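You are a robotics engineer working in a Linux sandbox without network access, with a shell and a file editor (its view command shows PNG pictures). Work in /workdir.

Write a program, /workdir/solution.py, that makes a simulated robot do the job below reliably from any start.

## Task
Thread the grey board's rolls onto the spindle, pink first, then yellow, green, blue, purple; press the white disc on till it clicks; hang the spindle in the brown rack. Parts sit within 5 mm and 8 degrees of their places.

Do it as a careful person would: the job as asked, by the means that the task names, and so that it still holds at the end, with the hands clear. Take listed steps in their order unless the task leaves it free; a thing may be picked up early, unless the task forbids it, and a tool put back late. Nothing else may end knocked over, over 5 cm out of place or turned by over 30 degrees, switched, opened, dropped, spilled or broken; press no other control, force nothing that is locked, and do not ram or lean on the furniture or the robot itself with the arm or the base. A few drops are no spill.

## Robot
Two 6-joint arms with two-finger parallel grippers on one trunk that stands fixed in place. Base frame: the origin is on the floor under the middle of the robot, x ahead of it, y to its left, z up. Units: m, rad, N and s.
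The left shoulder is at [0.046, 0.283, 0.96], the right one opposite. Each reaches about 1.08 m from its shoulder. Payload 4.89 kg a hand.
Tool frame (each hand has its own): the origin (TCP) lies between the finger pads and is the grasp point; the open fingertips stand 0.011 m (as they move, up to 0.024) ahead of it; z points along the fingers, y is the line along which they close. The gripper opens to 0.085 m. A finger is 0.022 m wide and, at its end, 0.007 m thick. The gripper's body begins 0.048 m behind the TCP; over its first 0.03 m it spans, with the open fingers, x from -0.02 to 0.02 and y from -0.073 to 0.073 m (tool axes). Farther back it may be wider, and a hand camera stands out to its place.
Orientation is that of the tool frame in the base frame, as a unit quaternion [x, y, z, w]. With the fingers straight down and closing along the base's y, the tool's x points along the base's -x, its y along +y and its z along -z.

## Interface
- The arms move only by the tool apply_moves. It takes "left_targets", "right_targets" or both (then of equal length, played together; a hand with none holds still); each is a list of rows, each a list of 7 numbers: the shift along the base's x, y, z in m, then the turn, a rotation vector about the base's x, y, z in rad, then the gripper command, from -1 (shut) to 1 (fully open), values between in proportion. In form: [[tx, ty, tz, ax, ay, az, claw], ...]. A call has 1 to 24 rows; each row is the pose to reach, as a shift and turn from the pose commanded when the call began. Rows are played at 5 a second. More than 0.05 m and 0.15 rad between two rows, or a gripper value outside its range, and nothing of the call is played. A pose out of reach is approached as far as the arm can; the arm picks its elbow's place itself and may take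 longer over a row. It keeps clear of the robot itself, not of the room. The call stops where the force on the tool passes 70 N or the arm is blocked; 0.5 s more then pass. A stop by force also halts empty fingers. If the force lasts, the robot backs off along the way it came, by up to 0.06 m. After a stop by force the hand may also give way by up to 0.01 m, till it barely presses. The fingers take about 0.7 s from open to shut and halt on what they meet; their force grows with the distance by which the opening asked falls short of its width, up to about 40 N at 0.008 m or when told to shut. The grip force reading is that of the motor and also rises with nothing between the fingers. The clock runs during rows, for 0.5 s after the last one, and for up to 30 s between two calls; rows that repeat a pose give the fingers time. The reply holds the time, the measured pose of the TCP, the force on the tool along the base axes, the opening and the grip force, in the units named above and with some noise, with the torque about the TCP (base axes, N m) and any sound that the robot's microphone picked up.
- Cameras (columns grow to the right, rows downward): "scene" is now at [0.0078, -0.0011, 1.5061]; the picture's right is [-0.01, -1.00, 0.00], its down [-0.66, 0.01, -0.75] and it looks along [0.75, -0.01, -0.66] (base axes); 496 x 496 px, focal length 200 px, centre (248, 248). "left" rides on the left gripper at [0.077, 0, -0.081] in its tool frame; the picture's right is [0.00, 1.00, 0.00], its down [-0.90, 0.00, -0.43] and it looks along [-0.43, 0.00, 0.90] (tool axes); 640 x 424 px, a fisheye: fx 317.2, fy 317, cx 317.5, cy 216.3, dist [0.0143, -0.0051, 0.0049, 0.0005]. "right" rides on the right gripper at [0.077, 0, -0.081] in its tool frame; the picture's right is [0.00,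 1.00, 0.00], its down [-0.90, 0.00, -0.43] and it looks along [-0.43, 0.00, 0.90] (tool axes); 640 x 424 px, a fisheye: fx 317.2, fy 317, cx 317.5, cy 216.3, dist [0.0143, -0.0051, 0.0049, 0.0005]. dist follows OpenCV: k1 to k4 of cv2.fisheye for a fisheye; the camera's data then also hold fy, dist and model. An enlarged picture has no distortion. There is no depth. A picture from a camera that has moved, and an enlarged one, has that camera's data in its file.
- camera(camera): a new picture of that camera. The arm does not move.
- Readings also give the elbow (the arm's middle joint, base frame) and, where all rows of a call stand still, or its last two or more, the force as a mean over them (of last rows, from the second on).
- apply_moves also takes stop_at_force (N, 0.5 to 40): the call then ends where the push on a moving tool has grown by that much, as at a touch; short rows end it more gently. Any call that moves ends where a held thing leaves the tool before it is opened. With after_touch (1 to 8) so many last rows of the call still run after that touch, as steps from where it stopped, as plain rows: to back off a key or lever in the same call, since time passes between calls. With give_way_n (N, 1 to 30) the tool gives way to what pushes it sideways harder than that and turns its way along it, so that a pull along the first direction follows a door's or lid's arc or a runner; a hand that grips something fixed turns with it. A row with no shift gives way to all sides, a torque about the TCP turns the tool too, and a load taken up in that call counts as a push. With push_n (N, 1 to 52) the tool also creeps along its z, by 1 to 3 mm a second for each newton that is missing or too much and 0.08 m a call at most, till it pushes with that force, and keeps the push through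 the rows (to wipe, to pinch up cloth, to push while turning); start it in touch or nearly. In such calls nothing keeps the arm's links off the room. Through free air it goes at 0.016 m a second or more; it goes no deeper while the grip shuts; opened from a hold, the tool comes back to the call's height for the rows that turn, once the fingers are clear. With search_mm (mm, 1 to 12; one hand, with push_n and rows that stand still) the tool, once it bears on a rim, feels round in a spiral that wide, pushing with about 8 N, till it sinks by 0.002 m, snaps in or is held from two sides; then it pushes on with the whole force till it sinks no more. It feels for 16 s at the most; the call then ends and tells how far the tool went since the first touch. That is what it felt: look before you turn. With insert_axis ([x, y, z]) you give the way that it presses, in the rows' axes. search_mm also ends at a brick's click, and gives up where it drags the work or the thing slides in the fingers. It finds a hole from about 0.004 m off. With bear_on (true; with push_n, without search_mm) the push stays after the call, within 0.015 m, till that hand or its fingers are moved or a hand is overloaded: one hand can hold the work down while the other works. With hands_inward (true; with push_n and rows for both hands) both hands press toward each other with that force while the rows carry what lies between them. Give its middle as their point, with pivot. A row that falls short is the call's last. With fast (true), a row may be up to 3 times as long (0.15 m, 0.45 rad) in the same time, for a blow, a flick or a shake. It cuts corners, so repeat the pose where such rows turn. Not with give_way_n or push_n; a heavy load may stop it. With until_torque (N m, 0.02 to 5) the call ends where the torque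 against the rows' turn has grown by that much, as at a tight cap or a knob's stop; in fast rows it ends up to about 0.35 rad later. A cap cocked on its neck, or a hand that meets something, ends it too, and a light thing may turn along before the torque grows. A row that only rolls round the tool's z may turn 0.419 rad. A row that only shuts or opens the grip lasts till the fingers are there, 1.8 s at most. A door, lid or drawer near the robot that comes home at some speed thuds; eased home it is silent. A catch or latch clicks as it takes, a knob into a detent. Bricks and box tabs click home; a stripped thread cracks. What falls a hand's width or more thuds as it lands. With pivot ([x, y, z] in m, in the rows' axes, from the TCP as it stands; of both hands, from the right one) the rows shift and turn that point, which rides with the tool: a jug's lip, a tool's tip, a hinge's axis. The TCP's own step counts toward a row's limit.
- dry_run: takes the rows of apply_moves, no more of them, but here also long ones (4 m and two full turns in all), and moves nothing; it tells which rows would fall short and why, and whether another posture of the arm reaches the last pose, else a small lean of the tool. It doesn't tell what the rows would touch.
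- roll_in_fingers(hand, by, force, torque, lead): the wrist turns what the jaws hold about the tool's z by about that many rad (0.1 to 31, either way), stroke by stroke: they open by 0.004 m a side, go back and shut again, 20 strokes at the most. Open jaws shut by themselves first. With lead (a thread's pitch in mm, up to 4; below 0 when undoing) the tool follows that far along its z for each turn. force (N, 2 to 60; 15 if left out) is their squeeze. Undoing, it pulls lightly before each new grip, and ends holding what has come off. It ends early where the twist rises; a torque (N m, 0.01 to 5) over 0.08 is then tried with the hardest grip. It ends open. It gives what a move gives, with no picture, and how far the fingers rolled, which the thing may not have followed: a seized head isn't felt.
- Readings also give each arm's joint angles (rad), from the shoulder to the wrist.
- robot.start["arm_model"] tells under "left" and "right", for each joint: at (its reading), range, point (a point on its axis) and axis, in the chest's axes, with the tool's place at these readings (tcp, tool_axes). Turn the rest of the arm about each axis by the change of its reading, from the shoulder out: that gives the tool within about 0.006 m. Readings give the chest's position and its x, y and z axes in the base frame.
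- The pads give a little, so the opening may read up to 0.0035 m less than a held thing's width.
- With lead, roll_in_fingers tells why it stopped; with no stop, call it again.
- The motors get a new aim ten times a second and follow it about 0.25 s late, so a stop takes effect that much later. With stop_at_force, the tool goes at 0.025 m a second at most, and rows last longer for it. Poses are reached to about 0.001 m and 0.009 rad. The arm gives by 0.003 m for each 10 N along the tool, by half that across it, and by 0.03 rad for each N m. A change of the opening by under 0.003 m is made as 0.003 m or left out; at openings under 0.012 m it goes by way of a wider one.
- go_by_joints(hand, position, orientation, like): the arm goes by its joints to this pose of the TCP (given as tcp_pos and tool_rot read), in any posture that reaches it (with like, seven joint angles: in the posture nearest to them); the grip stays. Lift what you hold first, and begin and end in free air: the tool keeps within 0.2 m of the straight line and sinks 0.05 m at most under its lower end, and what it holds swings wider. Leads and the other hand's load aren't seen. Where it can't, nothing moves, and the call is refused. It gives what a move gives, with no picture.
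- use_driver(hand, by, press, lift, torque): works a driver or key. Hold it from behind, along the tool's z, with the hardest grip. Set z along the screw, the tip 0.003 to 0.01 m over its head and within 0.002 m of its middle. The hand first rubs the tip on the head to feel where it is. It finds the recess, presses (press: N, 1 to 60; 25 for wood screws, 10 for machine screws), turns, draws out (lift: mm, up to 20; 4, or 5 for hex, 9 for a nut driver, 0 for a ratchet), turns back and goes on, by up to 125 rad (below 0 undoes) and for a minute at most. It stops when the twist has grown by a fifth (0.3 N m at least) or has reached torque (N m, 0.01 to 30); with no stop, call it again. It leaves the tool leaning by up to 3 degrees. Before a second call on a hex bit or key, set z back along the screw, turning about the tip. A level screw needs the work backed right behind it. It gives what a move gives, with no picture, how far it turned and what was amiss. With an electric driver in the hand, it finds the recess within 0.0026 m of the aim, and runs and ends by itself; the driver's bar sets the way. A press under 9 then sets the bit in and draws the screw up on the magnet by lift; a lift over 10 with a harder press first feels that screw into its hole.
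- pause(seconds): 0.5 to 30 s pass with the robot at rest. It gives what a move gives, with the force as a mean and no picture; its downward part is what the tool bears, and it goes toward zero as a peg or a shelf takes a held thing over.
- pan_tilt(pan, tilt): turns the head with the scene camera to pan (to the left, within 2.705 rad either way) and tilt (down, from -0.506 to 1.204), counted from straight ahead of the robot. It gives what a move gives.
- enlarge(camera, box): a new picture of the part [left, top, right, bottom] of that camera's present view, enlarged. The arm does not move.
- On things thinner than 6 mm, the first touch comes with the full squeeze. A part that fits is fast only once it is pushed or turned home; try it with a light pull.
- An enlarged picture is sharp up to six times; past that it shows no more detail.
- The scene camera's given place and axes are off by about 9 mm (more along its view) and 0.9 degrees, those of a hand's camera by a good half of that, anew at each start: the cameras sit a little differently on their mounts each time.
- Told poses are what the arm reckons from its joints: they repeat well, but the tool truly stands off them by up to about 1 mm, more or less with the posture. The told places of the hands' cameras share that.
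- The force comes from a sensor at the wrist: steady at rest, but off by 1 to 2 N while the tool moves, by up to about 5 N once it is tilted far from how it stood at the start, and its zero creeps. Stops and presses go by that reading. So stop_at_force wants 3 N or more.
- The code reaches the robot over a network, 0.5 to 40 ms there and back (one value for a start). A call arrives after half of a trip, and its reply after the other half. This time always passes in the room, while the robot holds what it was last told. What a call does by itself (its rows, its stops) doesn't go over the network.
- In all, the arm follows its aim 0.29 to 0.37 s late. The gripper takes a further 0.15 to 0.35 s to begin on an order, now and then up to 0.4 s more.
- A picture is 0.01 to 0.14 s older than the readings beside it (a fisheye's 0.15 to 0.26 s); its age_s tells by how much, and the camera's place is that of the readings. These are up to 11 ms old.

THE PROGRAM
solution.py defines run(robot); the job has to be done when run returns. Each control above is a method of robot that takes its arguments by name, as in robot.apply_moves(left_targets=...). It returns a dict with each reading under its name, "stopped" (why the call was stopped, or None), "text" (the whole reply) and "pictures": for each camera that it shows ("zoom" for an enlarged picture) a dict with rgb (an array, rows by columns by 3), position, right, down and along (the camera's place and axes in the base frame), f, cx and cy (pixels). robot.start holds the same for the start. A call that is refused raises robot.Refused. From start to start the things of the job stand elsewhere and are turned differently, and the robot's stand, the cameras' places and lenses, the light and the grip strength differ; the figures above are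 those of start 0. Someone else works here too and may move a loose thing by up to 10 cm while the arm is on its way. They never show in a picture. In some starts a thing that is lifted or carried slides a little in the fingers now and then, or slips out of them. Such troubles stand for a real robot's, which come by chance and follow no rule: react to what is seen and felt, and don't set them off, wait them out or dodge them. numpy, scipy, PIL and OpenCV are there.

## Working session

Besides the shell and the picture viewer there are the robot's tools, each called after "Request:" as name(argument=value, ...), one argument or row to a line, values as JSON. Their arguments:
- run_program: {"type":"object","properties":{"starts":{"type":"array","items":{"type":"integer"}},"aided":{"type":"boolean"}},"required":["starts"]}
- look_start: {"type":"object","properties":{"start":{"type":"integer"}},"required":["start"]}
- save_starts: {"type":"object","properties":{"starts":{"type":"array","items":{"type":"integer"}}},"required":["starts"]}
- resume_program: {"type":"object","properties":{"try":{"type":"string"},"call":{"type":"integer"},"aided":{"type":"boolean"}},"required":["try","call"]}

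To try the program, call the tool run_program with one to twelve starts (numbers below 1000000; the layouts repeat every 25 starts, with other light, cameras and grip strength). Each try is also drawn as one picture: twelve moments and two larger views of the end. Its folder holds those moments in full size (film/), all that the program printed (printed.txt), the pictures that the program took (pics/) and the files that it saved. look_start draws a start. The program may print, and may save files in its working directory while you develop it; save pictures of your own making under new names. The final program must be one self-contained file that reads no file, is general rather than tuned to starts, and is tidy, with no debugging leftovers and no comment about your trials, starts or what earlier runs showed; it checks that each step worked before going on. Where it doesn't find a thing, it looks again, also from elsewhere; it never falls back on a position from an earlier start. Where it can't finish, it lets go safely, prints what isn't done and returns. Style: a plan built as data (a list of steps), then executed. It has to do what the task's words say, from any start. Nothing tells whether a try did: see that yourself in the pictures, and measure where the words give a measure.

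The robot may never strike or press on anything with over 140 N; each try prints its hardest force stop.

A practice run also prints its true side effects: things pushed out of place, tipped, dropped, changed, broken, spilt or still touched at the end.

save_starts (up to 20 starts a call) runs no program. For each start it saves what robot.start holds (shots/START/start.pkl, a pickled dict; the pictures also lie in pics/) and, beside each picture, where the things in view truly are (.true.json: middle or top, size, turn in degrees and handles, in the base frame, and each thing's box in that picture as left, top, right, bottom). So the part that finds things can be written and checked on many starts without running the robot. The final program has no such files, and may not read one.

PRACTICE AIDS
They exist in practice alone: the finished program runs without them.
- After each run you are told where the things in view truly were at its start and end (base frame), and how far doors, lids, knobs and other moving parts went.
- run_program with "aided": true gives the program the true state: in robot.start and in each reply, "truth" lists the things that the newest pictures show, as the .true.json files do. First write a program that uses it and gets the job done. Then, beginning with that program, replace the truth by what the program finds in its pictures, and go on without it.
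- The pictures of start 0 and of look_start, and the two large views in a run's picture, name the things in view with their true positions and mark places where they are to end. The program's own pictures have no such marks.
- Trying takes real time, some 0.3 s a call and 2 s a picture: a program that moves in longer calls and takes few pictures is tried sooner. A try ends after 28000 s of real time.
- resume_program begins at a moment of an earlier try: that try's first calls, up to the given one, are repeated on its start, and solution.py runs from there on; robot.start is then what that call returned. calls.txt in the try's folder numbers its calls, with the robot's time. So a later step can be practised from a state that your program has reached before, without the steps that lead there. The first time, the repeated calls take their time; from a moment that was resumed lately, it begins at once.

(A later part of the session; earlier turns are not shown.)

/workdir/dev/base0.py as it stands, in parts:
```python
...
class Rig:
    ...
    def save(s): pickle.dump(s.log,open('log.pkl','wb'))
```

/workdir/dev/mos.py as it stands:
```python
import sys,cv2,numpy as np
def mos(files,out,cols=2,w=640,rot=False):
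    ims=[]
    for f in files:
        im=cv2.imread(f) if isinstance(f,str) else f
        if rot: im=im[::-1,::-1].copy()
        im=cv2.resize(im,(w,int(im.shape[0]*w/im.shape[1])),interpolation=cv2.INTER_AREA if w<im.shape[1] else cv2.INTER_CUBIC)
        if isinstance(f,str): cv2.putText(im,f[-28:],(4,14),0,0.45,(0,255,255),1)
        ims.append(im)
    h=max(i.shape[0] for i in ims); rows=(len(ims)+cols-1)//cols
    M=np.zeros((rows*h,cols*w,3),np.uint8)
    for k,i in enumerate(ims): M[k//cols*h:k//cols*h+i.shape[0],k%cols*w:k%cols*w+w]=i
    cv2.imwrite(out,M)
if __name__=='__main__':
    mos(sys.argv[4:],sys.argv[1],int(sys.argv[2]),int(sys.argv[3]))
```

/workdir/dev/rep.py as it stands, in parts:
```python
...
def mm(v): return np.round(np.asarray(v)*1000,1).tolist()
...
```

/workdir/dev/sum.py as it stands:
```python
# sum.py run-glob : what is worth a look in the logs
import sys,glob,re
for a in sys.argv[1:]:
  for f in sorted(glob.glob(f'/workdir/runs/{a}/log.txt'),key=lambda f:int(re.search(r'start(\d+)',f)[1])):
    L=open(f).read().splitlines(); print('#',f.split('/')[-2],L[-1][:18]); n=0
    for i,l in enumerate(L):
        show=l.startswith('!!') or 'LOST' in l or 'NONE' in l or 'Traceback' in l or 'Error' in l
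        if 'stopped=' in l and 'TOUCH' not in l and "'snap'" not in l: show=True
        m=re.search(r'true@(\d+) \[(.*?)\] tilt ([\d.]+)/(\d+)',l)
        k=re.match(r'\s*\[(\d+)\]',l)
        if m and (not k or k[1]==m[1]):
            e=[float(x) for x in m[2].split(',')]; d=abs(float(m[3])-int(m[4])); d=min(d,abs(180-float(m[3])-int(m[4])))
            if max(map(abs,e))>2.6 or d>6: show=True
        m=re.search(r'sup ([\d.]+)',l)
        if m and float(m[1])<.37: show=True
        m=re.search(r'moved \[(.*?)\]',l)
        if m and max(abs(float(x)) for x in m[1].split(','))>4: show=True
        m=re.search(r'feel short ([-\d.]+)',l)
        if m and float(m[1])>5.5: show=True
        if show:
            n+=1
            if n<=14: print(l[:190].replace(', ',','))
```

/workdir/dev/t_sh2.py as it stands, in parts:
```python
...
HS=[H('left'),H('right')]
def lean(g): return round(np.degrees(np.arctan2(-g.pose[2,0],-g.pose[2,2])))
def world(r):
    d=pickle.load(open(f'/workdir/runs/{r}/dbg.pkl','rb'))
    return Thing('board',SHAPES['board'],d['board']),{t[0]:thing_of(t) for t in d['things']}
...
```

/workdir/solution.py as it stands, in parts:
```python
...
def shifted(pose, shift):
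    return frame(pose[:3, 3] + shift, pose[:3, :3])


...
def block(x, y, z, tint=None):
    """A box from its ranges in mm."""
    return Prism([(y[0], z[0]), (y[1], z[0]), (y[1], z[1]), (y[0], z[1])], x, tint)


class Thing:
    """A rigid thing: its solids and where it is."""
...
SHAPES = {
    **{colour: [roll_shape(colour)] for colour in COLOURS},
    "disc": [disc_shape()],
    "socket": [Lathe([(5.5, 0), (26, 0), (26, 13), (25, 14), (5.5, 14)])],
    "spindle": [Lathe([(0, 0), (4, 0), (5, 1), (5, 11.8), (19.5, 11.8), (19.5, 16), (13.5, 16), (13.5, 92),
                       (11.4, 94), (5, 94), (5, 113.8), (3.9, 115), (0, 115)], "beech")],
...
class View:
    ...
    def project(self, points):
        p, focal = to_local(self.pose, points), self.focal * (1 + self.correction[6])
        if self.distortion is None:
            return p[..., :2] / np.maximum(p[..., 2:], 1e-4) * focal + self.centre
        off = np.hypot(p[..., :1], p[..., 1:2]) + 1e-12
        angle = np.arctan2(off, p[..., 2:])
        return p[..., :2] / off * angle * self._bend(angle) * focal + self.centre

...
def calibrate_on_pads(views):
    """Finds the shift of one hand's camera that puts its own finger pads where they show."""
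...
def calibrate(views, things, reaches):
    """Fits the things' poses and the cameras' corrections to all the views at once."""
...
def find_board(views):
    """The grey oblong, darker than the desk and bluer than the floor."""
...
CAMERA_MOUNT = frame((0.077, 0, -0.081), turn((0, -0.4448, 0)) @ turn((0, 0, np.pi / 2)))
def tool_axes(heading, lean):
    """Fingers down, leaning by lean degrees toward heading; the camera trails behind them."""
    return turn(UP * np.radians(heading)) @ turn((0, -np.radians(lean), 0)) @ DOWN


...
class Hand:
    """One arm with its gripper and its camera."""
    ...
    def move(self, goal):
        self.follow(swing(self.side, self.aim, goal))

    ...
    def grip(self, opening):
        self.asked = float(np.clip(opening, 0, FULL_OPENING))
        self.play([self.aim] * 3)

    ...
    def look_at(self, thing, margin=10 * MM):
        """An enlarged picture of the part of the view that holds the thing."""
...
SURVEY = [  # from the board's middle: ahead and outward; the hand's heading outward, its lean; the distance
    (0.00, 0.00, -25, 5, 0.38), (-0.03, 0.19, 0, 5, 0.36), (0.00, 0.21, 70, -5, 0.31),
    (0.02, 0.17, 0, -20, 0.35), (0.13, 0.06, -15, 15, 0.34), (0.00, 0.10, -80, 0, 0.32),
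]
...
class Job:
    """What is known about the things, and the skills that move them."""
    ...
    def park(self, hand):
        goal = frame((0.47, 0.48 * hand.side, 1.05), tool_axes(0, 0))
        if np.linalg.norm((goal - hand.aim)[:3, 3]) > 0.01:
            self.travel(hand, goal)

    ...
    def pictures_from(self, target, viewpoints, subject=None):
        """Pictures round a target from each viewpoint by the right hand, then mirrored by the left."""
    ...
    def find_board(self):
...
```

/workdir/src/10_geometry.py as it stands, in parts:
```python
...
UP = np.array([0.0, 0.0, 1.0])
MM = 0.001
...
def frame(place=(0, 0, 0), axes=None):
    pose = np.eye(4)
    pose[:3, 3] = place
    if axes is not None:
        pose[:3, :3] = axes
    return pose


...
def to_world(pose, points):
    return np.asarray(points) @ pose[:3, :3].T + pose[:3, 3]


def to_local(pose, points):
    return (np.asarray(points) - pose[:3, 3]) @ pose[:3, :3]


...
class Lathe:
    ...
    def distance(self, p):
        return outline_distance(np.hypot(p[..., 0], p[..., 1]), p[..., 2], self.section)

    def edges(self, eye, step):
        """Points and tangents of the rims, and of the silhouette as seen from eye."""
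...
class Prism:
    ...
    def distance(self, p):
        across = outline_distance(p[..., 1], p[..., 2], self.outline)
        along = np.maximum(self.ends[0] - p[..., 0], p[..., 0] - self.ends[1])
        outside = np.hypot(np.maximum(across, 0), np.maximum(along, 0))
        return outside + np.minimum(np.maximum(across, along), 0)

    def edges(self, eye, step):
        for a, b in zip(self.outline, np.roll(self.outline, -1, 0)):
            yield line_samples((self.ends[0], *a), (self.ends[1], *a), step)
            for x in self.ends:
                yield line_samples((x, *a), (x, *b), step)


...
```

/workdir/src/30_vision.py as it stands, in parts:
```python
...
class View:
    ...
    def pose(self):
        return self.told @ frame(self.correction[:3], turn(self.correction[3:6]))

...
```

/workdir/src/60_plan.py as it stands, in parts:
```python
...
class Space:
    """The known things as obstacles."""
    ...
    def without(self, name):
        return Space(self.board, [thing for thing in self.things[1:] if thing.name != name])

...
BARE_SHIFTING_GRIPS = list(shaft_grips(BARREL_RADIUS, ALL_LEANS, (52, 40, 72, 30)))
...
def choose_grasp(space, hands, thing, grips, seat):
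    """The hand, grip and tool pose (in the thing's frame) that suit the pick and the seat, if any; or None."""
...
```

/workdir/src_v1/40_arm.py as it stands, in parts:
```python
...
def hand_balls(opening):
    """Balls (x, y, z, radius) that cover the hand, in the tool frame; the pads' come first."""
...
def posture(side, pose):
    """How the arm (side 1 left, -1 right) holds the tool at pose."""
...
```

Request:
run_program(
  starts=[0,2,14,16,20,28],
  aided=true,
)

```text
start 0: the program ran to its end; ended at 667 s after 236 calls; force stops 0; side effects: none; picture: runs/015_start0/film.png
truly, at the start (base frame, m): walnut tape rack middle [0.881, -0.114, 0.791], turned 92.0 degrees; wooden spindle middle [1.062, -0.05, 0.766], turned 75.0 degrees; pink washi roll middle [0.816, 0.188, 0.766], turned -2.0 degrees; yellow washi roll middle [0.979, -0.296, 0.765], turned -82.0 degrees; green washi roll middle [0.792, 0.091, 0.766], turned -64.0 degrees; blue washi roll middle [0.748, -0.045, 0.766], turned 141.0 degrees; purple washi roll middle [0.774, -0.128, 0.766], turned -24.0 degrees; end disc middle [0.972, -0.173, 0.762], turned 9.0 degrees; grey craft board middle [0.848, -0.082, 0.761], turned -88.0 degrees
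truly, at the end (base frame, m): walnut tape rack middle [0.89, -0.114, 0.791], turned 92.0 degrees; wooden spindle middle [1.063, -0.05, 0.766], turned 76.0 degrees; pink washi roll middle [0.817, 0.188, 0.766], turned -2.0 degrees; yellow washi roll middle [0.979, -0.296, 0.765], turned -82.0 degrees; green washi roll middle [0.792, 0.091, 0.766], turned -64.0 degrees; blue washi roll middle [0.749, -0.045, 0.766], turned 141.0 degrees; purple washi roll middle [0.775, -0.128, 0.766], turned -24.0 degrees; end disc middle [0.972, -0.173, 0.762], turned 9.0 degrees
truly, parts that move: bead page marker turns from -100 (shut) to 100 (open) degrees: 0.4 at the start, 0.4 to 0.4 on the way, 0.4 at the end; bead page marker turns from -100 (shut) to 100 (open) degrees: 0.4 at the start, 0.4 to 0.4 on the way, 0.4 at the end; bead page marker turns from -100 (shut) to 100 (open) degrees: 0.4 at the start, 0.4 to 0.4 on the way, 0.4 at the end; squared page turns from 0 (shut) to 180 (open) degrees: 180 at the start, 180 to 180 on the way, 180 at the end; journal front cover turns from 0 (shut) to 180 (open) degrees: 180 at the start, 180 to 180 on the way, 180 at the end
stand the spindle in the board's socket: the fingers met something on their way to the spindle
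stand the spindle in the board's socket: the fingers met something on their way to the spindle
stand the spindle in the board's socket: the fingers met something on their way to the spindle
stand the spindle in the board's socket: the fingers met something on their way to the spindle
stand the spindle in the board's socket: the fingers met something on their way to the spindle
stand the spindle in the board's socket: the fingers did not close on the spindle
not done: stand the spindle in the board's socket; thread the pink roll; thread the yellow roll; thread the green roll; thread the blue roll; thread the purple roll; set the white disc on; press the disc till it clicks; hang the spindle in the rack

start 2: the program ran to its end; ended at 611 s after 251 calls; force stops 0; side effects: none; picture: runs/015_start2/film.png
truly, at the start (base frame, m): walnut tape rack middle [0.729, -0.1, 0.791], turned -13.0 degrees; wooden spindle middle [0.946, -0.049, 0.766], turned 89.0 degrees; pink washi roll middle [0.858, 0.156, 0.766], turned -39.0 degrees; yellow washi roll middle [0.816, -0.26, 0.766], turned 88.0 degrees; green washi roll middle [0.653, 0.161, 0.766], turned -114.0 degrees; blue washi roll middle [0.674, -0.201, 0.766], turned 45.0 degrees; purple washi roll middle [0.697, -0.002, 0.766], turned -55.0 degrees; end disc middle [0.681, -0.289, 0.761], turned 60.0 degrees; grey craft board middle [0.75, 0.01, 0.761], turned -90.0 degrees
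truly, at the end (base frame, m): walnut tape rack middle [0.729, -0.1, 0.791], turned -13.0 degrees; wooden spindle middle [0.729, -0.1, 0.805], turned 77.0 degrees; pink washi roll middle [0.696, -0.092, 0.804], turned 77.0 degrees; yellow washi roll middle [0.71, -0.095, 0.804], turned 77.0 degrees; green washi roll middle [0.728, -0.099, 0.804], turned 77.0 degrees; blue washi roll middle [0.742, -0.103, 0.804], turned -103.0 degrees; purple washi roll middle [0.757, -0.106, 0.804], turned -103.0 degrees; end disc middle [0.769, -0.109, 0.805], turned 77.0 degrees
truly, parts that move: bead page marker turns from -100 (shut) to 100 (open) degrees: 0.4 at the start, 0.4 to 0.4 on the way, 0.4 at the end; bead page marker turns from -100 (shut) to 100 (open) degrees: 0.4 at the start, 0.4 to 0.4 on the way, 0.4 at the end; bead page marker turns from -100 (shut) to 100 (open) degrees: 0.4 at the start, 0.4 to 0.4 on the way, 0.4 at the end; squared page turns from 0 (shut) to 180 (open) degrees: 180 at the start, 180 to 180 on the way, 180 at the end; checked page turns from 0 (shut) to 180 (open) degrees: -0 at the start, -0 to -0 on the way, -0 at the end; tea-stained page turns from 0 (shut) to 180 (open) degrees: -0 at the start, -0 to -0 on the way, -0 at the end; page marker knot turns from -85 (shut) to 85 (open) degrees: -0.2 at the start, -0.2 to -0.2 on the way, -0.2 at the end; journal front cover turns from 0 (shut) to 180 (open) degrees: 180 at the start, 180 to 180 on the way, 180 at the end
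done

start 14: the program ran to its end; ended at 992 s after 415 calls; force stops 0; side effects: none; picture: runs/015_start14/film.png
truly, at the start (base frame, m): walnut tape rack middle [0.907, -0.282, 0.791], turned 62.0 degrees; wooden spindle middle [1.052, -0.167, 0.766], turned 89.0 degrees; pink washi roll middle [0.732, 0.066, 0.766], turned 73.0 degrees; yellow washi roll middle [0.95, -0.407, 0.766], turned 126.0 degrees; green washi roll middle [0.778, -0.15, 0.766], turned -27.0 degrees; blue washi roll middle [0.765, -0.473, 0.766], turned -120.0 degrees; purple washi roll middle [0.848, -0.03, 0.766], turned -9.0 degrees; end disc middle [0.732, -0.275, 0.763], turned -69.0 degrees; grey craft board middle [0.85, -0.199, 0.761], turned -89.0 degrees
truly, at the end (base frame, m): walnut tape rack middle [0.907, -0.282, 0.791], turned 62.0 degrees; wooden spindle middle [0.906, -0.282, 0.805], turned 152.0 degrees; pink washi roll middle [0.89, -0.312, 0.804], turned -28.0 degrees; yellow washi roll middle [0.897, -0.299, 0.804], turned 152.0 degrees; green washi roll middle [0.905, -0.284, 0.804], turned -28.0 degrees; blue washi roll middle [0.913, -0.27, 0.804], turned 152.0 degrees; purple washi roll middle [0.92, -0.257, 0.804], turned -28.0 degrees; end disc middle [0.926, -0.246, 0.805], turned 152.0 degrees
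truly, parts that move: bead page marker turns from -100 (shut) to 100 (open) degrees: 0.4 at the start, 0.4 to 0.4 on the way, 0.4 at the end; bead page marker turns from -100 (shut) to 100 (open) degrees: 0.4 at the start, 0.4 to 0.4 on the way, 0.4 at the end; bead page marker turns from -100 (shut) to 100 (open) degrees: 0.4 at the start, 0.4 to 0.4 on the way, 0.4 at the end; squared page turns from 0 (shut) to 180 (open) degrees: 180 at the start, 180 to 180 on the way, 180 at the end; journal front cover turns from 0 (shut) to 180 (open) degrees: 180 at the start, 180 to 180 on the way, 180 at the end
stand the spindle in the board's socket: the spindle slipped out of the fingers
stand the spindle in the board's socket: the spindle lies otherwise than it seemed
thread the yellow roll: the yellow slipped out of the fingers
thread the blue roll: the blue slipped out of the fingers
done

start 16: the program ran to its end; ended at 515 s after 227 calls; force stops 0; side effects: none; picture: runs/015_start16/film.png
truly, at the start (base frame, m): walnut tape rack middle [0.785, -0.17, 0.791], turned 90.0 degrees; wooden spindle middle [0.945, -0.1, 0.766], turned 90.0 degrees; pink washi roll middle [0.637, -0.181, 0.766], turned 148.0 degrees; yellow washi roll middle [0.82, -0.328, 0.766], turned -141.0 degrees; green washi roll middle [0.843, 0.108, 0.766], turned 17.0 degrees; blue washi roll middle [0.724, -0.372, 0.766], turned -179.0 degrees; purple washi roll middle [0.693, -0.103, 0.766], turned 139.0 degrees; end disc middle [0.714, 0.027, 0.763], turned -164.0 degrees; grey craft board middle [0.748, -0.127, 0.761], turned -90.0 degrees
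truly, at the end (base frame, m): walnut tape rack middle [0.785, -0.17, 0.791], turned 90.0 degrees; wooden spindle middle [0.785, -0.171, 0.805], turned 180.0 degrees; pink washi roll middle [0.784, -0.205, 0.804], turned 179.0 degrees; yellow washi roll middle [0.784, -0.19, 0.804], turned 0.0 degrees; green washi roll middle [0.785, -0.172, 0.804], turned 0.0 degrees; blue washi roll middle [0.785, -0.157, 0.804], turned 0.0 degrees; purple washi roll middle [0.784, -0.142, 0.804], turned 180.0 degrees; end disc middle [0.785, -0.13, 0.805], turned 180.0 degrees
truly, parts that move: bead page marker turns from -100 (shut) to 100 (open) degrees: 0.4 at the start, 0.4 to 0.4 on the way, 0.4 at the end; bead page marker turns from -100 (shut) to 100 (open) degrees: 0.4 at the start, 0.4 to 0.4 on the way, 0.4 at the end; bead page marker turns from -100 (shut) to 100 (open) degrees: 0.4 at the start, 0.4 to 0.4 on the way, 0.4 at the end; squared page turns from 0 (shut) to 180 (open) degrees: 180 at the start, 180 to 180 on the way, 180 at the end; journal front cover turns from 0 (shut) to 180 (open) degrees: 180 at the start, 180 to 180 on the way, 180 at the end
done

start 20: the program ran to its end; ended at 699 s after 286 calls; force stops 0; side effects: none; picture: runs/015_start20/film.png
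truly, at the start (base frame, m): walnut tape rack middle [0.859, -0.161, 0.791], turned 122.0 degrees; wooden spindle middle [0.955, -0.06, 0.766], turned -112.0 degrees; pink washi roll middle [0.622, -0.093, 0.764], turned -81.0 degrees; yellow washi roll middle [0.749, -0.254, 0.766], turned -90.0 degrees; green washi roll middle [0.622, 0.072, 0.764], turned 102.0 degrees; blue washi roll middle [0.657, -0.296, 0.766], turned 55.0 degrees; purple washi roll middle [0.783, 0.178, 0.766], turned 105.0 degrees; end disc middle [0.724, -0.162, 0.763], turned -136.0 degrees; grey craft board middle [0.749, -0.102, 0.761], turned -90.0 degrees; double-sided tape roll middle [0.938, -0.438, 0.754], turned 177.0 degrees; wide script tape roll middle [0.975, -0.351, 0.77], turned -121.0 degrees; pen cap middle [0.899, 0.24, 0.756], turned -88.0 degrees
truly, at the end (base frame, m): walnut tape rack middle [0.859, -0.161, 0.791], turned 122.0 degrees; wooden spindle middle [0.859, -0.161, 0.805], turned 32.0 degrees; pink washi roll middle [0.877, -0.19, 0.804], turned -148.0 degrees; yellow washi roll middle [0.869, -0.177, 0.804], turned -148.0 degrees; green washi roll middle [0.86, -0.162, 0.804], turned 32.0 degrees; blue washi roll middle [0.852, -0.149, 0.804], turned 32.0 degrees; purple washi roll middle [0.844, -0.136, 0.804], turned -148.0 degrees; end disc middle [0.838, -0.126, 0.805], turned 32.0 degrees
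truly, parts that move: bead page marker turns from -100 (shut) to 100 (open) degrees: 0.4 at the start, 0.4 to 0.4 on the way, 0.4 at the end; bead page marker turns from -100 (shut) to 100 (open) degrees: 0.4 at the start, 0.4 to 0.4 on the way, 0.4 at the end; bead page marker turns from -100 (shut) to 100 (open) degrees: 0.4 at the start, 0.4 to 0.4 on the way, 0.4 at the end; squared page turns from 0 (shut) to 180 (open) degrees: 180 at the start, 180 to 180 on the way, 180 at the end; journal front cover turns from 0 (shut) to 180 (open) degrees: 180 at the start, 180 to 180 on the way, 180 at the end
set the white disc on: the fingers did not close on the disc
done

start 28: the program ran to its end; ended at 484 s after 208 calls; force stops 0; side effects: none; picture: runs/015_start28/film.png
truly, at the start (base frame, m): walnut tape rack middle [0.909, -0.186, 0.791], turned 56.0 degrees; wooden spindle middle [0.773, -0.116, 0.787], turned 154.0 degrees; pink washi roll middle [0.698, -0.092, 0.766], turned 80.0 degrees; yellow washi roll middle [0.781, -0.121, 0.766], turned -150.0 degrees; green washi roll middle [0.793, -0.207, 0.766], turned -163.0 degrees; blue washi roll middle [0.894, -0.037, 0.766], turned 74.0 degrees; purple washi roll middle [0.739, 0.144, 0.766], turned 41.0 degrees; end disc middle [0.684, 0.044, 0.762], turned -111.0 degrees
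truly, at the end (base frame, m): walnut tape rack middle [0.909, -0.186, 0.791], turned 56.0 degrees; wooden spindle middle [0.909, -0.186, 0.805], turned 146.0 degrees; pink washi roll middle [0.928, -0.158, 0.804], turned -34.0 degrees; yellow washi roll middle [0.919, -0.17, 0.804], turned 146.0 degrees; green washi roll middle [0.91, -0.185, 0.804], turned 145.0 degrees; blue washi roll middle [0.901, -0.197, 0.804], turned -35.0 degrees; purple washi roll middle [0.893, -0.21, 0.804], turned 146.0 degrees; end disc middle [0.886, -0.22, 0.805], turned -34.0 degrees
truly, parts that move: bead page marker turns from -100 (shut) to 100 (open) degrees: 0.4 at the start, 0.4 to 0.4 on the way, 0.4 at the end; bead page marker turns from -100 (shut) to 100 (open) degrees: 0.4 at the start, 0.4 to 0.4 on the way, 0.4 at the end; bead page marker turns from -100 (shut) to 100 (open) degrees: 0.4 at the start, 0.4 to 0.4 on the way, 0.4 at the end; squared page turns from 0 (shut) to 180 (open) degrees: 180 at the start, 180 to 180 on the way, 180 at the end; journal front cover turns from 0 (shut) to 180 (open) degrees: 180 at the start, 180 to 180 on the way, 180 at the end
done
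```

```bash
cd /workdir; python3 dev/sum.py '015_start*' | cut -c1-200; sed -n '/== .*stand/,$p' runs/015_start0/log.txt | grep -v 'track#.* \(pink\|yellow\|green\|blue\|purple\|disc\|socket\) ' | cut -c1-150 | head -24; ls runs/015_start0/*.jpg; python3 dev/mos.py /tmp/m.jpg 3 480 $(ls runs/015_start0/dbg*spindle.jpg | sed -n '1p;2p;6p')
```

```text
# 015_start0 cpu 115 calls 236 
!! [41-42] SHIFT rack [7.0,0.0,4.0] yaw -1.0 tilt 6
  [42] feel short 6.2 off [0.5,0.8,10.2] F [0.5,1.3,0.1]
!! [42-43] SHIFT rack [-4.0,0.0,-4.0] yaw 0.0 tilt 0
!! [43] TROUBLE the fingers met something on their way to the spindle
!! [78-79] SHIFT rack [5.0,1.0,2.0] yaw -1.0 tilt 3
!! [79-80] SHIFT rack [0.0,-1.0,-2.0] yaw 1.0 tilt 0
!! [80] TROUBLE the fingers met something on their way to the spindle
  [107] track#12 rack sup 0.48 n2 moved [4.1,-0.1,-0.0] turned 0.4 true@107 [-0.8,0.3,1.3] tilt 0.4/0 
!! [115-116] SHIFT rack [1.0,1.0,2.0] yaw 0.0 tilt 2
!! [116-117] SHIFT rack [-1.0,0.0,-2.0] yaw 0.0 tilt 0
!! [117] TROUBLE the fingers met something on their way to the spindle
!! [155] TROUBLE the fingers met something on their way to the spindle
!! [193] TROUBLE the fingers met something on their way to the spindle
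!! [232] TROUBLE the fingers did not close on the spindle
# 015_start2 cpu 35 calls 251 [
  [46] feel short 9.2 off [0.0,0.6,9.2] F [0.2,-0.6,4.1]
  [68] feel short 12.1 off [-0.2,0.3,12.1] F [-1.1,-0.1,1.3]
# 015_start14 cpu 81 calls 415 [
!! [46-47] SHIFT spindle [-2.0,1.0,0.0] yaw 0.0 tilt 94
  [52] feel short 10.2 off [0.1,0.1,10.2] F [1.8,0.9,1.2]
  [67] apply_moves stopped=stopped in row 12 (right hand): the held thing left the tool; the commanded pose is now the measured one {}
!! [67] TROUBLE the spindle slipped out of the fingers
  [106] track#12 spindle sup 0.57 n2 moved [3.7,-1.4,2.1] turned 0.6 true@106 [3.6,-1.6,2.7] tilt 95.3/95 
!! [106] TROUBLE the spindle lies otherwise than it seemed
  [155] track#24 socket sup 0.35 n1 moved [-0.6,-0.5,0.1] turned 0.0  
!! [175-176] SHIFT spindle [-2.0,1.0,1.0] yaw -1.0 tilt 2
!! [176-177] SHIFT spindle [3.0,-1.0,-1.0] yaw 0.0 tilt 0
  [193] apply_moves stopped=stopped in row 12 (right hand): the held thing left the tool; the commanded pose is now the measured one {}
!! [193] TROUBLE the yellow slipped out of the fingers
  search yellow [0.39,0.39,0.31] at [908.8,-259.3,780.9] true@224 [-0.2,-0.3,0.9] tilt 38.7/0
  [237] track#38 yellow sup 0.45 n2 moved [0.1,0.3,0.9] turned 1.1 true@237 [-0.1,-0.0,1.8] tilt 38.1/0 
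  [244] track#39 yellow sup 0.50 n2 moved [-0.1,0.2,1.1] turned 0.8 true@244 [-0.1,-0.1,2.1] tilt 33.2/0 
# 015_start16 cpu 31 calls 227 [
  [46] feel short 8.5 off [0.3,0.6,8.5] F [1.1,-0.1,0.0]
# 015_start20 cpu 48 calls 286 [
!! [52-53] SHIFT spindle [-4.0,1.0,4.0] yaw 14.0 tilt 90
  [59] feel short 7.1 off [0.4,-0.3,7.1] F [0.3,0.0,0.9]
!! [198] TROUBLE the fingers did not close on the disc
# 015_start28 cpu 27 calls 208 [
== [33] stand the spindle in the board's socket
  grasp spindle None
  grasp spindle right lean -146 cost 0.37
  [35] grip right 49.0 -> 49.2 0.1N
  [40] track#1 spindle sup 0.55 n2 moved [0.9, 0.9, -1.4] turned 0.4 true@40 [0.2, 0.6, -0.6] tilt 95.1/95 
!! [41-42] SHIFT rack [7.0, 0.0, 4.0] yaw -1.0 tilt 6
  [42] feel short 6.2 off [0.5, 0.8, 10.2] F [0.5, 1.3, 0.1]
!! [42-43] SHIFT rack [-4.0, 0.0, -4.0] yaw 0.0 tilt 0
!! [43] TROUBLE the fingers met something on their way to the spindle
  [70] track#2 rack sup 0.48 n2 moved [3.2, 1.1, -0.4] turned 0.3 true@70 [-0.1, 0.5, 1.2] tilt 0.3/0 
  [70] track#3 spindle sup 0.50 n2 moved [-1.3, -0.6, 1.0] turned 0.7 true@70 [-1.1, -0.0, 0.4] tilt 95.8/95 
== [70] stand the spindle in the board's socket
  grasp spindle None
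  grasp spindle right lean -146 cost 0.37
  [72] grip right 49.0 -> 49.2 0.0N
  [77] track#11 spindle sup 0.55 n2 moved [0.9, 0.9, -1.2] turned 0.6 true@77 [0.2, 0.8, -0.7] tilt 95.1/95 
!! [78-79] SHIFT rack [5.0, 1.0, 2.0] yaw -1.0 tilt 3
  [79] feel short 5.4 off [-0.7, 1.9, 7.4] F [0.0, 0.7, 0.5]
!! [79-80] SHIFT rack [0.0, -1.0, -2.0] yaw 1.0 tilt 0
!! [80] TROUBLE the fingers met something on their way to the spindle
  [107] track#12 rack sup 0.48 n2 moved [4.1, -0.1, -0.0] turned 0.4 true@107 [-0.8, 0.3, 1.3] tilt 0.4/0 
  [107] track#13 spindle sup 0.51 n2 moved [-1.1, -1.2, 1.2] turned 0.6 true@107 [-0.9, -0.4, 0.5] tilt 95.8/95 
== [107] stand the spindle in the board's socket
  grasp spindle None
runs/015_start0/dbg_01_spindle.jpg
runs/015_start0/dbg_11_spindle.jpg
runs/015_start0/dbg_21_spindle.jpg
runs/015_start0/dbg_31_spindle.jpg
runs/015_start0/dbg_41_spindle.jpg
runs/015_start0/dbg_51_spindle.jpg
```

View /tmp/m.jpg

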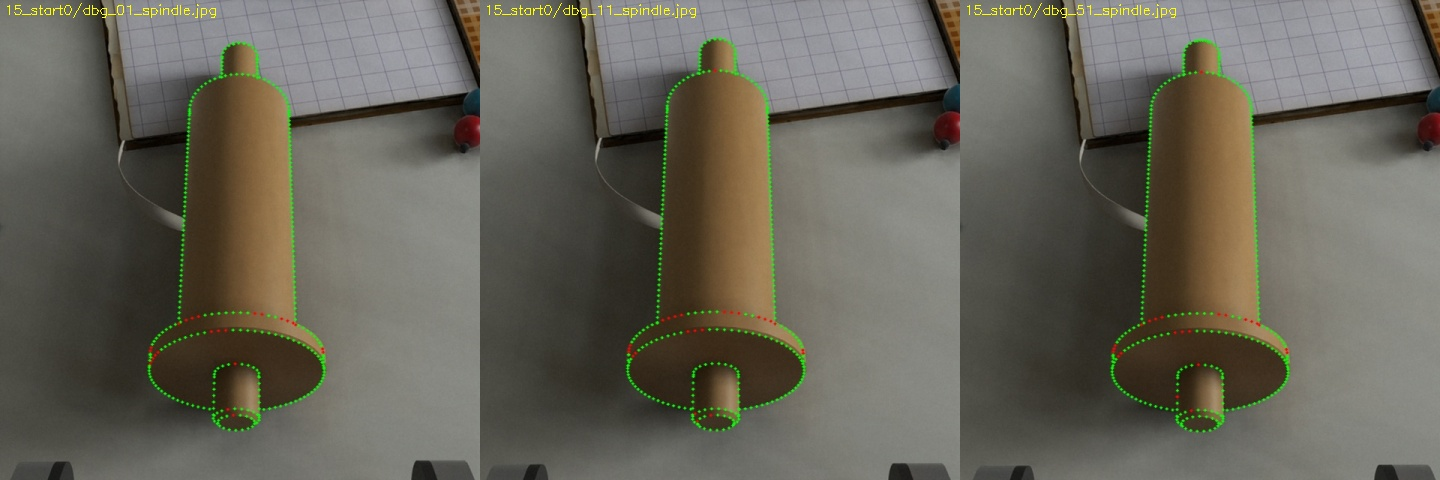

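```bash
cd /workdir/dev; export OMP_NUM_THREADS=1; cat > t_x.py <<'E'
from t_sh2 import *
b,W=world('014_start0'); S=W['spindle']; sp=Space(b,W.values()); rest=sp.without('spindle')
c=choose_grasp(sp,HS,S,BARE_SHIFTING_GRIPS,None)
h,g,p=c; P=S.pose@p; print(lean(g),mm(P[:3,3]),P[:3,:3].round(2))
pads,r=hand_balls(.049); st=posture(h.side,P); print(st.wrist,st.ease)
for back in (0,.01,.02,.035):
  Q=P@frame(-back*UP)
  d=W['rack'].distance(to_world(Q,r[:,:3]))-r[:,3]; i=np.argsort(d)[:3]; print(back,[(mm(r[k]),mm(d[k])) for k in i])
  st=posture(h.side,Q); d=W['rack'].distance(st.balls[:,:3])-st.balls[:,3]; print(mm(d.min()),d.argmin())
R=W['rack']; pts=R.edges(np.zeros(3),3*MM)[0]; L=to_local(P@frame(-.02*UP),pts); k=np.argsort(np.hypot(L[:,0],L[:,1]))[:60:6]; print(mm(L[k]))
E
python3 t_x.py; ls ../runs/015_start0/film; sed -n '40,44p' ../runs/015_start0/calls.txt
```

```text
-146 [1024.6, -45.2, 776.9] [[ 0.63 -0.13  0.76]
 [-0.08 -0.99 -0.1 ]
 [ 0.77  0.   -0.64]]
[ 0.32  0.83 -0.34 -2.84] 0.31123910327579196
0 [([-42.0, 8.0, -110.0, 15.0], 7.4), ([-42.0, 8.0, -93.0, 15.0], 12.3), ([0.0, 0.0, -135.0, 40.0], 12.8)]
9.8 10
0.01 [([-42.0, 8.0, -110.0, 15.0], 6.0), ([-42.0, 8.0, -93.0, 15.0], 9.0), ([-23.4, 13.5, -108.0, 12.0], 14.7)]
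18.7 10
0.02 [([-42.0, 8.0, -110.0, 15.0], 6.1), ([-42.0, 8.0, -93.0, 15.0], 6.9), ([-23.4, 13.5, -108.0, 12.0], 13.3)]
27.8 10
0.035 [([-42.0, 8.0, -93.0, 15.0], 5.9), ([-42.0, 8.0, -110.0, 15.0], 11.1), ([-23.4, 13.5, -108.0, 12.0], 18.1)]
41.6 10
[[-44.4, 28.7, -105.3], [-47.7, 28.4, -100.0], [-51.0, 28.0, -94.6], [-48.6, 34.9, -112.8], [-54.3, 30.7, -112.2], [-57.8, 27.4, -84.1], [-55.6, 35.5, -111.2], [-61.7, 27.3, -79.8], [-61.1, 33.1, -125.4], [-58.5, 40.2, -107.8]]
00_0s.png
01_21s.png
02_55s.png
03_105s.png
04_137s.png
05_170s.png
06_237s.png
07_282s.png
08_379s.png
09_464s.png
10_587s.png
11_667s.png
40 120.6 s enlarge
41 122.3 s apply_moves
42 127.3 s apply_moves
43 129.3 s apply_moves
44 131.4 s apply_moves
```

```bash
cd /workdir; cat dev/build.sh; cat src/[0-6]* > solution.py; cat >> solution.py <<'E'
import pickle
def run(robot):
    r = robot.camera(camera='left'); r2 = robot.camera(camera='right')
    class R:
        start = {**r, 'pictures': {**r['pictures'], **r2['pictures']}}
        def __getattr__(s, n): return getattr(robot, n)
    L, Rh = Hand(R(), 'left'), Hand(R(), 'right')
    target = to_world(Rh.pose, np.array([-.04, 0, -.1]))
    board = Thing('board', SHAPES['board'], frame((.848, -.082, .7587)))
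    out = []
    for heading, lean in ((-85, 35), (-60, 40), (-110, 40)):
        axes = tool_axes(heading, lean)
        pose = frame(target - axes @ to_world(CAMERA_MOUNT, .33 * UP), axes)
        print(posture(1, pose).ease, pose[:3, 3])
        if posture(1, pose).ease < 0: continue
        L.move(shifted(pose, .03 * UP))
        v = L.look_at(Thing('x', [block((-60, 60), (-60, 60), (-60, 60))], frame(target)))
        im = v.rgb[..., ::-1].copy(); im = (255 * (im / 255) ** .6).astype(np.uint8); raw = im.copy()
        for x, y, z, rad in hand_balls(.049)[1]:
            c = to_world(Rh.pose, np.array([x, y, z])); u = v.project(c[None])[0]
            cv2.circle(im, (int(u[0]), int(u[1])), int(rad * v.focal[0] / np.linalg.norm(c - v.eye)), (0, 255, 0), 1)
        out.append(np.vstack([raw, im]))
    cv2.imwrite('o.jpg', np.hstack(out))
    print(Rh.pose.round(3), [t for t in r['truth'] if 'rack' in t['name']])
E
```

```text
#!/bin/bash
# build.sh [final] [extra.py]
cd /workdir
if [ "$1" = final ]; then cat src/[0-8]*.py > solution.py; else cat src/*.py $1 > solution.py; fi
python3 -c "import ast;ast.parse(open('solution.py').read())" && wc -l solution.py
```

Request:
resume_program(
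  try="015_start0",
  call=42,
  aided=true,
)

```text
start 0: the program crashed; ended at 127 s after 2 calls; force stops 0; side effects: washi stand is still touched; picture: runs/016_start0/film.png
truly, at the start (base frame, m): walnut tape rack middle [0.881, -0.114, 0.791], turned 92.0 degrees; wooden spindle middle [1.062, -0.05, 0.766], turned 75.0 degrees; pink washi roll middle [0.816, 0.188, 0.766], turned -2.0 degrees; yellow washi roll middle [0.979, -0.296, 0.765], turned -82.0 degrees; green washi roll middle [0.792, 0.091, 0.766], turned -64.0 degrees; blue washi roll middle [0.748, -0.045, 0.766], turned 141.0 degrees; purple washi roll middle [0.774, -0.128, 0.766], turned -24.0 degrees; end disc middle [0.972, -0.173, 0.762], turned 9.0 degrees; grey craft board middle [0.848, -0.082, 0.761], turned -88.0 degrees
truly, at the end (base frame, m): walnut tape rack middle [0.888, -0.114, 0.795], turned 91.0 degrees; wooden spindle middle [1.062, -0.05, 0.766], turned 75.0 degrees; pink washi roll middle [0.817, 0.188, 0.766], turned -2.0 degrees; yellow washi roll middle [0.979, -0.296, 0.765], turned -82.0 degrees; green washi roll middle [0.792, 0.091, 0.766], turned -64.0 degrees; blue washi roll middle [0.748, -0.045, 0.766], turned 141.0 degrees; purple washi roll middle [0.774, -0.128, 0.766], turned -24.0 degrees; end disc middle [0.972, -0.173, 0.762], turned 9.0 degrees; curl of backing paper middle [1.07, -0.038, 0.753], its own corners [[1.098, -0.022, 0.75], [1.044, -0.062, 0.75], [1.048, -0.065, 0.752], [1.099, -0.023, 0.756]], 100% lying open; bead page marker middle [1.092, -0.121, 0.755], turned to 0.4 degrees (shut -100.0, open 100.0); bead page marker middle [1.093, -0.138, 0.755], turned to 0.4 degrees (shut -100.0, open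 100.0); torn length of washi tape middle [1.174, -0.094, 0.767], its own corners [[1.181, -0.064, 0.755], [1.199, -0.085, 0.755], [1.198, -0.085, 0.778], [1.181, -0.064, 0.778]], 19% lying open; vintage label tape roll middle [1.176, -0.092, 0.767], turned -88.0 degrees; grey craft board middle [0.848, -0.082, 0.761], turned -88.0 degrees; squared page middle [1.205, -0.071, 0.754], turned to 180.0 degrees (shut 0.0, open 180.0); journal front cover middle [1.205, -0.07, 0.752], turned to 180.0 degrees (shut 0.0, open 180.0)
truly, parts that move: squared page turns from 0 (shut) to 180 (open) degrees: 180 at the start, 180 to 180 on the way, 180 at the end; journal front cover turns from 0 (shut) to 180 (open) degrees: 180 at the start, 180 to 180 on the way, 180 at the end; checked page turns from 0 (shut) to 180 (open) degrees: -0 at the start, -0 to -0 on the way, -0 at the end; tea-stained page turns from 0 (shut) to 180 (open) degrees: -0 at the start, -0 to -0 on the way, -0 at the end; blue page turns from 0 (shut) to 180 (open) degrees: -0 at the start, -0 to -0 on the way, -0 at the end; bead page marker turns from -100 (shut) to 100 (open) degrees: 0.4 at the start, 0.4 to 0.4 on the way, 0.4 at the end; bead page marker turns from -100 (shut) to 100 (open) degrees: 0.4 at the start, 0.4 to 0.4 on the way, 0.4 at the end
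Traceback (most recent call last):
  File "solution.py", line 1218, in run
    L, Rh = Hand(R(), 'left'), Hand(R(), 'right')
            ~~~~^^^^^^^^^^^^^
  File "solution.py", line 845, in __init__
    self.aim = self.pose             # the pose last commanded
               ^^^^^^^^^
  File "solution.py", line 855, in pose
    turned = Rotation.from_quat(self.reading[self.name + "_tool_rot"])
                                ~~~~~~~~~~~~^^^^^^^^^^^^^^^^^^^^^^^^^
KeyError: 'left_tool_rot'
```

```bash
cd /workdir; sed -i "s/start = {\*\*r, 'pictures'/start = {**robot.start, **r, 'pictures'/" solution.py; grep -c 'robot.start, \*\*r' solution.py
```

```text
1
```

Request:
resume_program(
  try="015_start0",
  call=42,
  aided=true,
)

```text
start 0: the program ran to its end; ended at 138 s after 7 calls; force stops 0; side effects: washi stand is still touched; picture: runs/017_start0/film.png
truly, at the start (base frame, m): walnut tape rack middle [0.881, -0.114, 0.791], turned 92.0 degrees; wooden spindle middle [1.062, -0.05, 0.766], turned 75.0 degrees; pink washi roll middle [0.816, 0.188, 0.766], turned -2.0 degrees; yellow washi roll middle [0.979, -0.296, 0.765], turned -82.0 degrees; green washi roll middle [0.792, 0.091, 0.766], turned -64.0 degrees; blue washi roll middle [0.748, -0.045, 0.766], turned 141.0 degrees; purple washi roll middle [0.774, -0.128, 0.766], turned -24.0 degrees; end disc middle [0.972, -0.173, 0.762], turned 9.0 degrees; grey craft board middle [0.848, -0.082, 0.761], turned -88.0 degrees
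truly, at the end (base frame, m): walnut tape rack middle [0.891, -0.114, 0.791], turned 93.0 degrees; wooden spindle middle [1.062, -0.05, 0.766], turned 75.0 degrees; pink washi roll middle [0.817, 0.188, 0.766], turned -2.0 degrees; yellow washi roll middle [0.98, -0.296, 0.765], turned -82.0 degrees; green washi roll middle [0.792, 0.091, 0.766], turned -64.0 degrees; blue washi roll middle [0.749, -0.045, 0.766], turned 141.0 degrees; purple washi roll middle [0.775, -0.128, 0.766], turned -24.0 degrees; end disc middle [0.972, -0.172, 0.762], turned 9.0 degrees; curl of backing paper middle [1.07, -0.038, 0.753], its own corners [[1.098, -0.022, 0.75], [1.044, -0.062, 0.75], [1.048, -0.065, 0.752], [1.099, -0.023, 0.756]], 100% lying open; bead page marker middle [1.092, -0.121, 0.755], turned to 0.4 degrees (shut -100.0, open 100.0); bead page marker middle [1.093, -0.138, 0.755], turned to 0.4 degrees (shut -100.0, open 100.0); torn length of washi tape middle [1.174, -0.094, 0.767], its own corners [[1.181, -0.064, 0.755], [1.199, -0.085, 0.755], [1.198, -0.085, 0.778], [1.181, -0.064, 0.778]], 19% lying open; vintage label tape roll middle [1.176, -0.092, 0.767], turned -88.0 degrees; grey craft board middle [0.848, -0.082, 0.761], turned -88.0 degrees; squared page middle [1.205, -0.071, 0.754], turned to 180.0 degrees (shut 0.0, open 180.0); journal front cover middle [1.205, -0.07, 0.752], turned to 180.0 degrees (shut 0.0, open 180.0)
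truly, parts that move: bead page marker turns from -100 (shut) to 100 (open) degrees: 0.4 at the start, 0.4 to 0.4 on the way, 0.4 at the end; bead page marker turns from -100 (shut) to 100 (open) degrees: 0.4 at the start, 0.4 to 0.4 on the way, 0.4 at the end; squared page turns from 0 (shut) to 180 (open) degrees: 180 at the start, 180 to 180 on the way, 180 at the end; journal front cover turns from 0 (shut) to 180 (open) degrees: 180 at the start, 180 to 180 on the way, 180 at the end
1 [0.90773779 0.14725322 0.95777529]
1 [0.82861994 0.13414079 0.94175865]
-3.6963282905435424 [0.98793061 0.14807867 0.94175865]
[[ 0.617 -0.136  0.775  1.025]
 [-0.087 -0.991 -0.104 -0.044]
 [ 0.782 -0.003 -0.624  0.786]
 [ 0.     0.     0.     1.   ]] [{'name': 'walnut tape rack', 'centre': [0.888, -0.114, 0.795], 'size': [0.125, 0.072, 0.065], 'yaw': 91.0, 'tilt': 6, 'foot_top_z': [0.759, 0.831]}]
```

```bash
cd /workdir; python3 -c "
import cv2; a=cv2.imread('runs/017_start0/o.jpg'); print(a.shape); cv2.imwrite('/tmp/m.jpg',cv2.resize(a,(1200,1200)))"
```

```text
(1280, 1280, 3)
```

View /tmp/m.jpg

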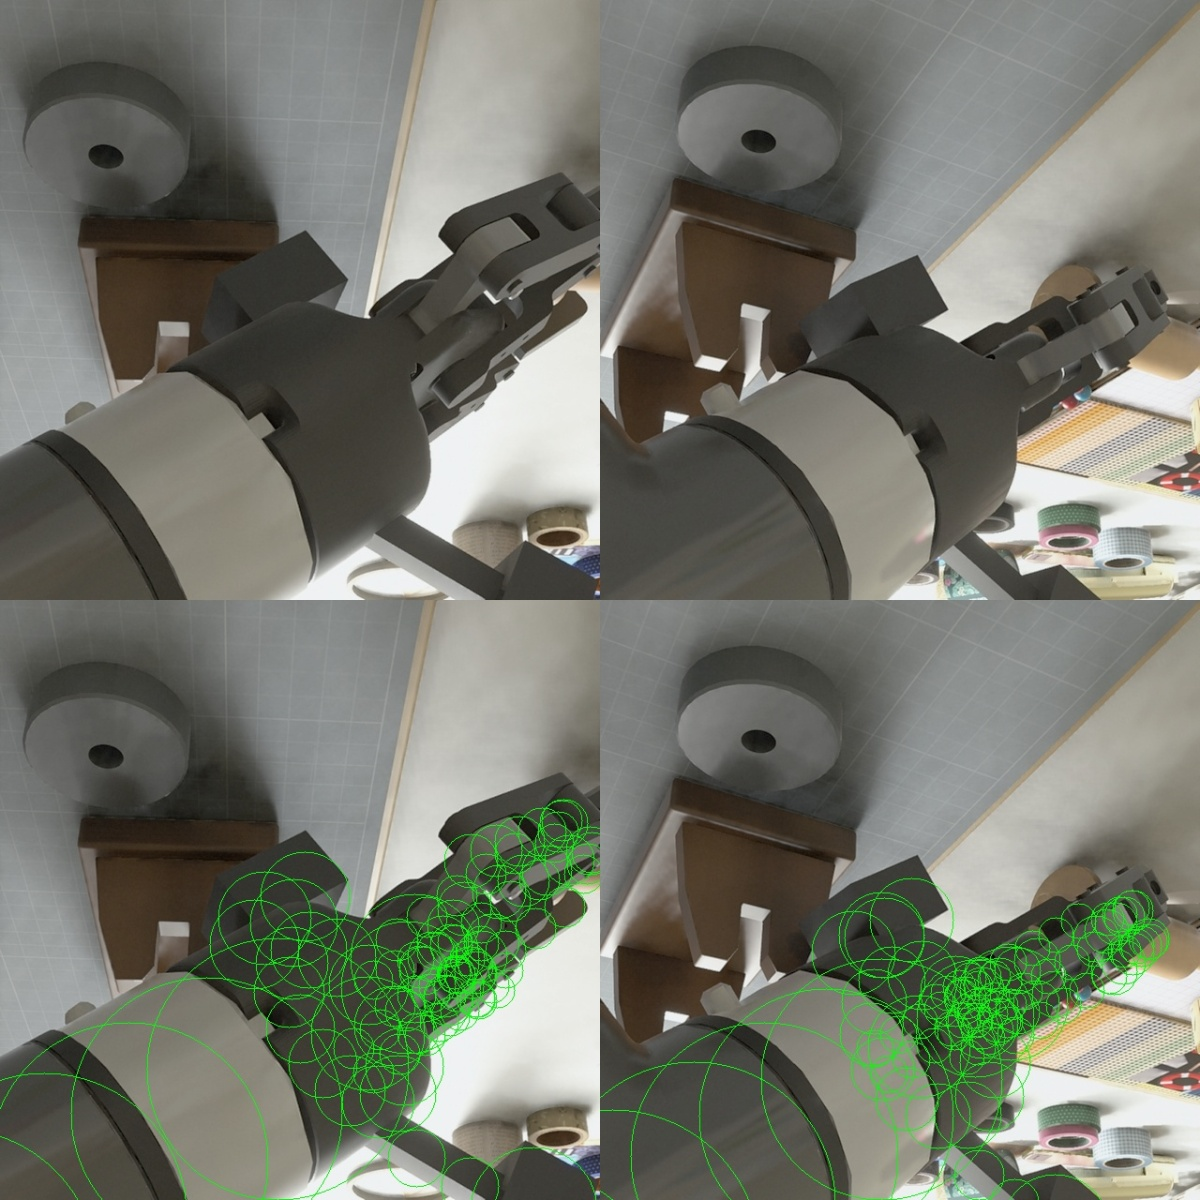

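```bash
cd /workdir; cat src/[0-7]* > solution.py; cat >> solution.py <<'E'
def run(robot):
    job = Job(robot); job.find_board()
    L, Rh = job.hands
    views = job.pictures_from(job.board.place, SURVEY)
    for hand in job.hands:
        calibrate_on_pads([view for view in views if view.correction is hand.correction][:4])
    calibrate(views, [job.board], (8, 8, 6, 6, 4, 4, 3, 3, 2, 2, 1.5, 1, 1))
    job.park(L); job.park(Rh); Rh.grip(.049)
    out = []
    centre = np.array([.7, 0, 1.0])
    for k, (heading) in enumerate((0, 90, -90, 45)):
        axes = tool_axes(heading, 0)
        Rh.move(frame(centre + (0, 0, -.1), axes))
        ax = tool_axes(-90, 90 + np.degrees(.4448))
        Rh.move(Rh.aim)
        pose = frame(centre - ax @ to_world(CAMERA_MOUNT, .4 * UP), ax)
        print(posture(1, pose).ease, posture(-1, Rh.aim).ease)
        L.move(pose)
        v = L.look_at(Thing('x', [block((-90, 90), (-60, 60), (-90, 90))], frame(centre)))
        out.append((v.rgb, v.pose, v.focal * (1 + v.correction[6]), v.centre, Rh.pose))
    np.save('o.npy', np.array(out, object))
E
```

```text
(no output)
```

Request:
run_program(
  starts=[0],
)

```text
start 0: the program crashed; ended at 102 s after 39 calls; force stops 0; side effects: none; picture: runs/018_start0/film.png
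truly, at the start (base frame, m): walnut tape rack middle [0.881, -0.114, 0.791], turned 92.0 degrees; wooden spindle middle [1.062, -0.05, 0.766], turned 75.0 degrees; pink washi roll middle [0.816, 0.188, 0.766], turned -2.0 degrees; yellow washi roll middle [0.979, -0.296, 0.765], turned -82.0 degrees; green washi roll middle [0.792, 0.091, 0.766], turned -64.0 degrees; blue washi roll middle [0.748, -0.045, 0.766], turned 141.0 degrees; purple washi roll middle [0.774, -0.128, 0.766], turned -24.0 degrees; end disc middle [0.972, -0.173, 0.762], turned 9.0 degrees; grey craft board middle [0.848, -0.082, 0.761], turned -88.0 degrees
truly, at the end (base frame, m): walnut tape rack middle [0.881, -0.114, 0.791], turned 92.0 degrees; wooden spindle middle [1.062, -0.05, 0.766], turned 75.0 degrees; pink washi roll middle [0.816, 0.188, 0.766], turned -2.0 degrees; yellow washi roll middle [0.979, -0.296, 0.765], turned -82.0 degrees; green washi roll middle [0.792, 0.091, 0.766], turned -64.0 degrees; blue washi roll middle [0.748, -0.045, 0.766], turned 141.0 degrees; purple washi roll middle [0.774, -0.128, 0.766], turned -24.0 degrees; end disc middle [0.972, -0.173, 0.762], turned 9.0 degrees; grey craft board middle [0.848, -0.082, 0.761], turned -88.0 degrees; black journal pen middle [0.997, 0.294, 0.755], turned -88.0 degrees; pen cap middle [0.999, 0.24, 0.756], turned -88.0 degrees; curl of backing paper middle [1.07, -0.038, 0.753], its own corners [[1.098, -0.022, 0.75], [1.044, -0.062, 0.75], [1.048, -0.065, 0.752], [1.099, -0.023, 0.756]], 100% lying open; meadow sticker photo middle [1.066, 0.323, 0.751], turned -90.0 degrees
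truly, parts that move: bead page marker turns from -100 (shut) to 100 (open) degrees: 0.4 at the start, 0.4 to 0.4 on the way, 0.4 at the end; bead page marker turns from -100 (shut) to 100 (open) degrees: 0.4 at the start, 0.4 to 0.4 on the way, 0.4 at the end; bead page marker turns from -100 (shut) to 100 (open) degrees: 0.4 at the start, 0.4 to 0.4 on the way, 0.4 at the end
-2.0008167319202497 1
Traceback (most recent call last):
  File "solution.py", line 1500, in run
    L.move(pose)
    ~~~~~~^^^^^^
  File "solution.py", line 888, in move
    self.follow(swing(self.side, self.aim, goal))
    ~~~~~~~~~~~^^^^^^^^^^^^^^^^^^^^^^^^^^^^^^^^^^
  File "solution.py", line 885, in follow
    raise Trouble(f"the {self.name} arm was stopped: {self.reading['stopped']}")
<run_path>.Trouble: the left arm was stopped: stopped in row 24 (left hand): the arm was blocked (hand on something outside); the commanded pose is now the measured one
```

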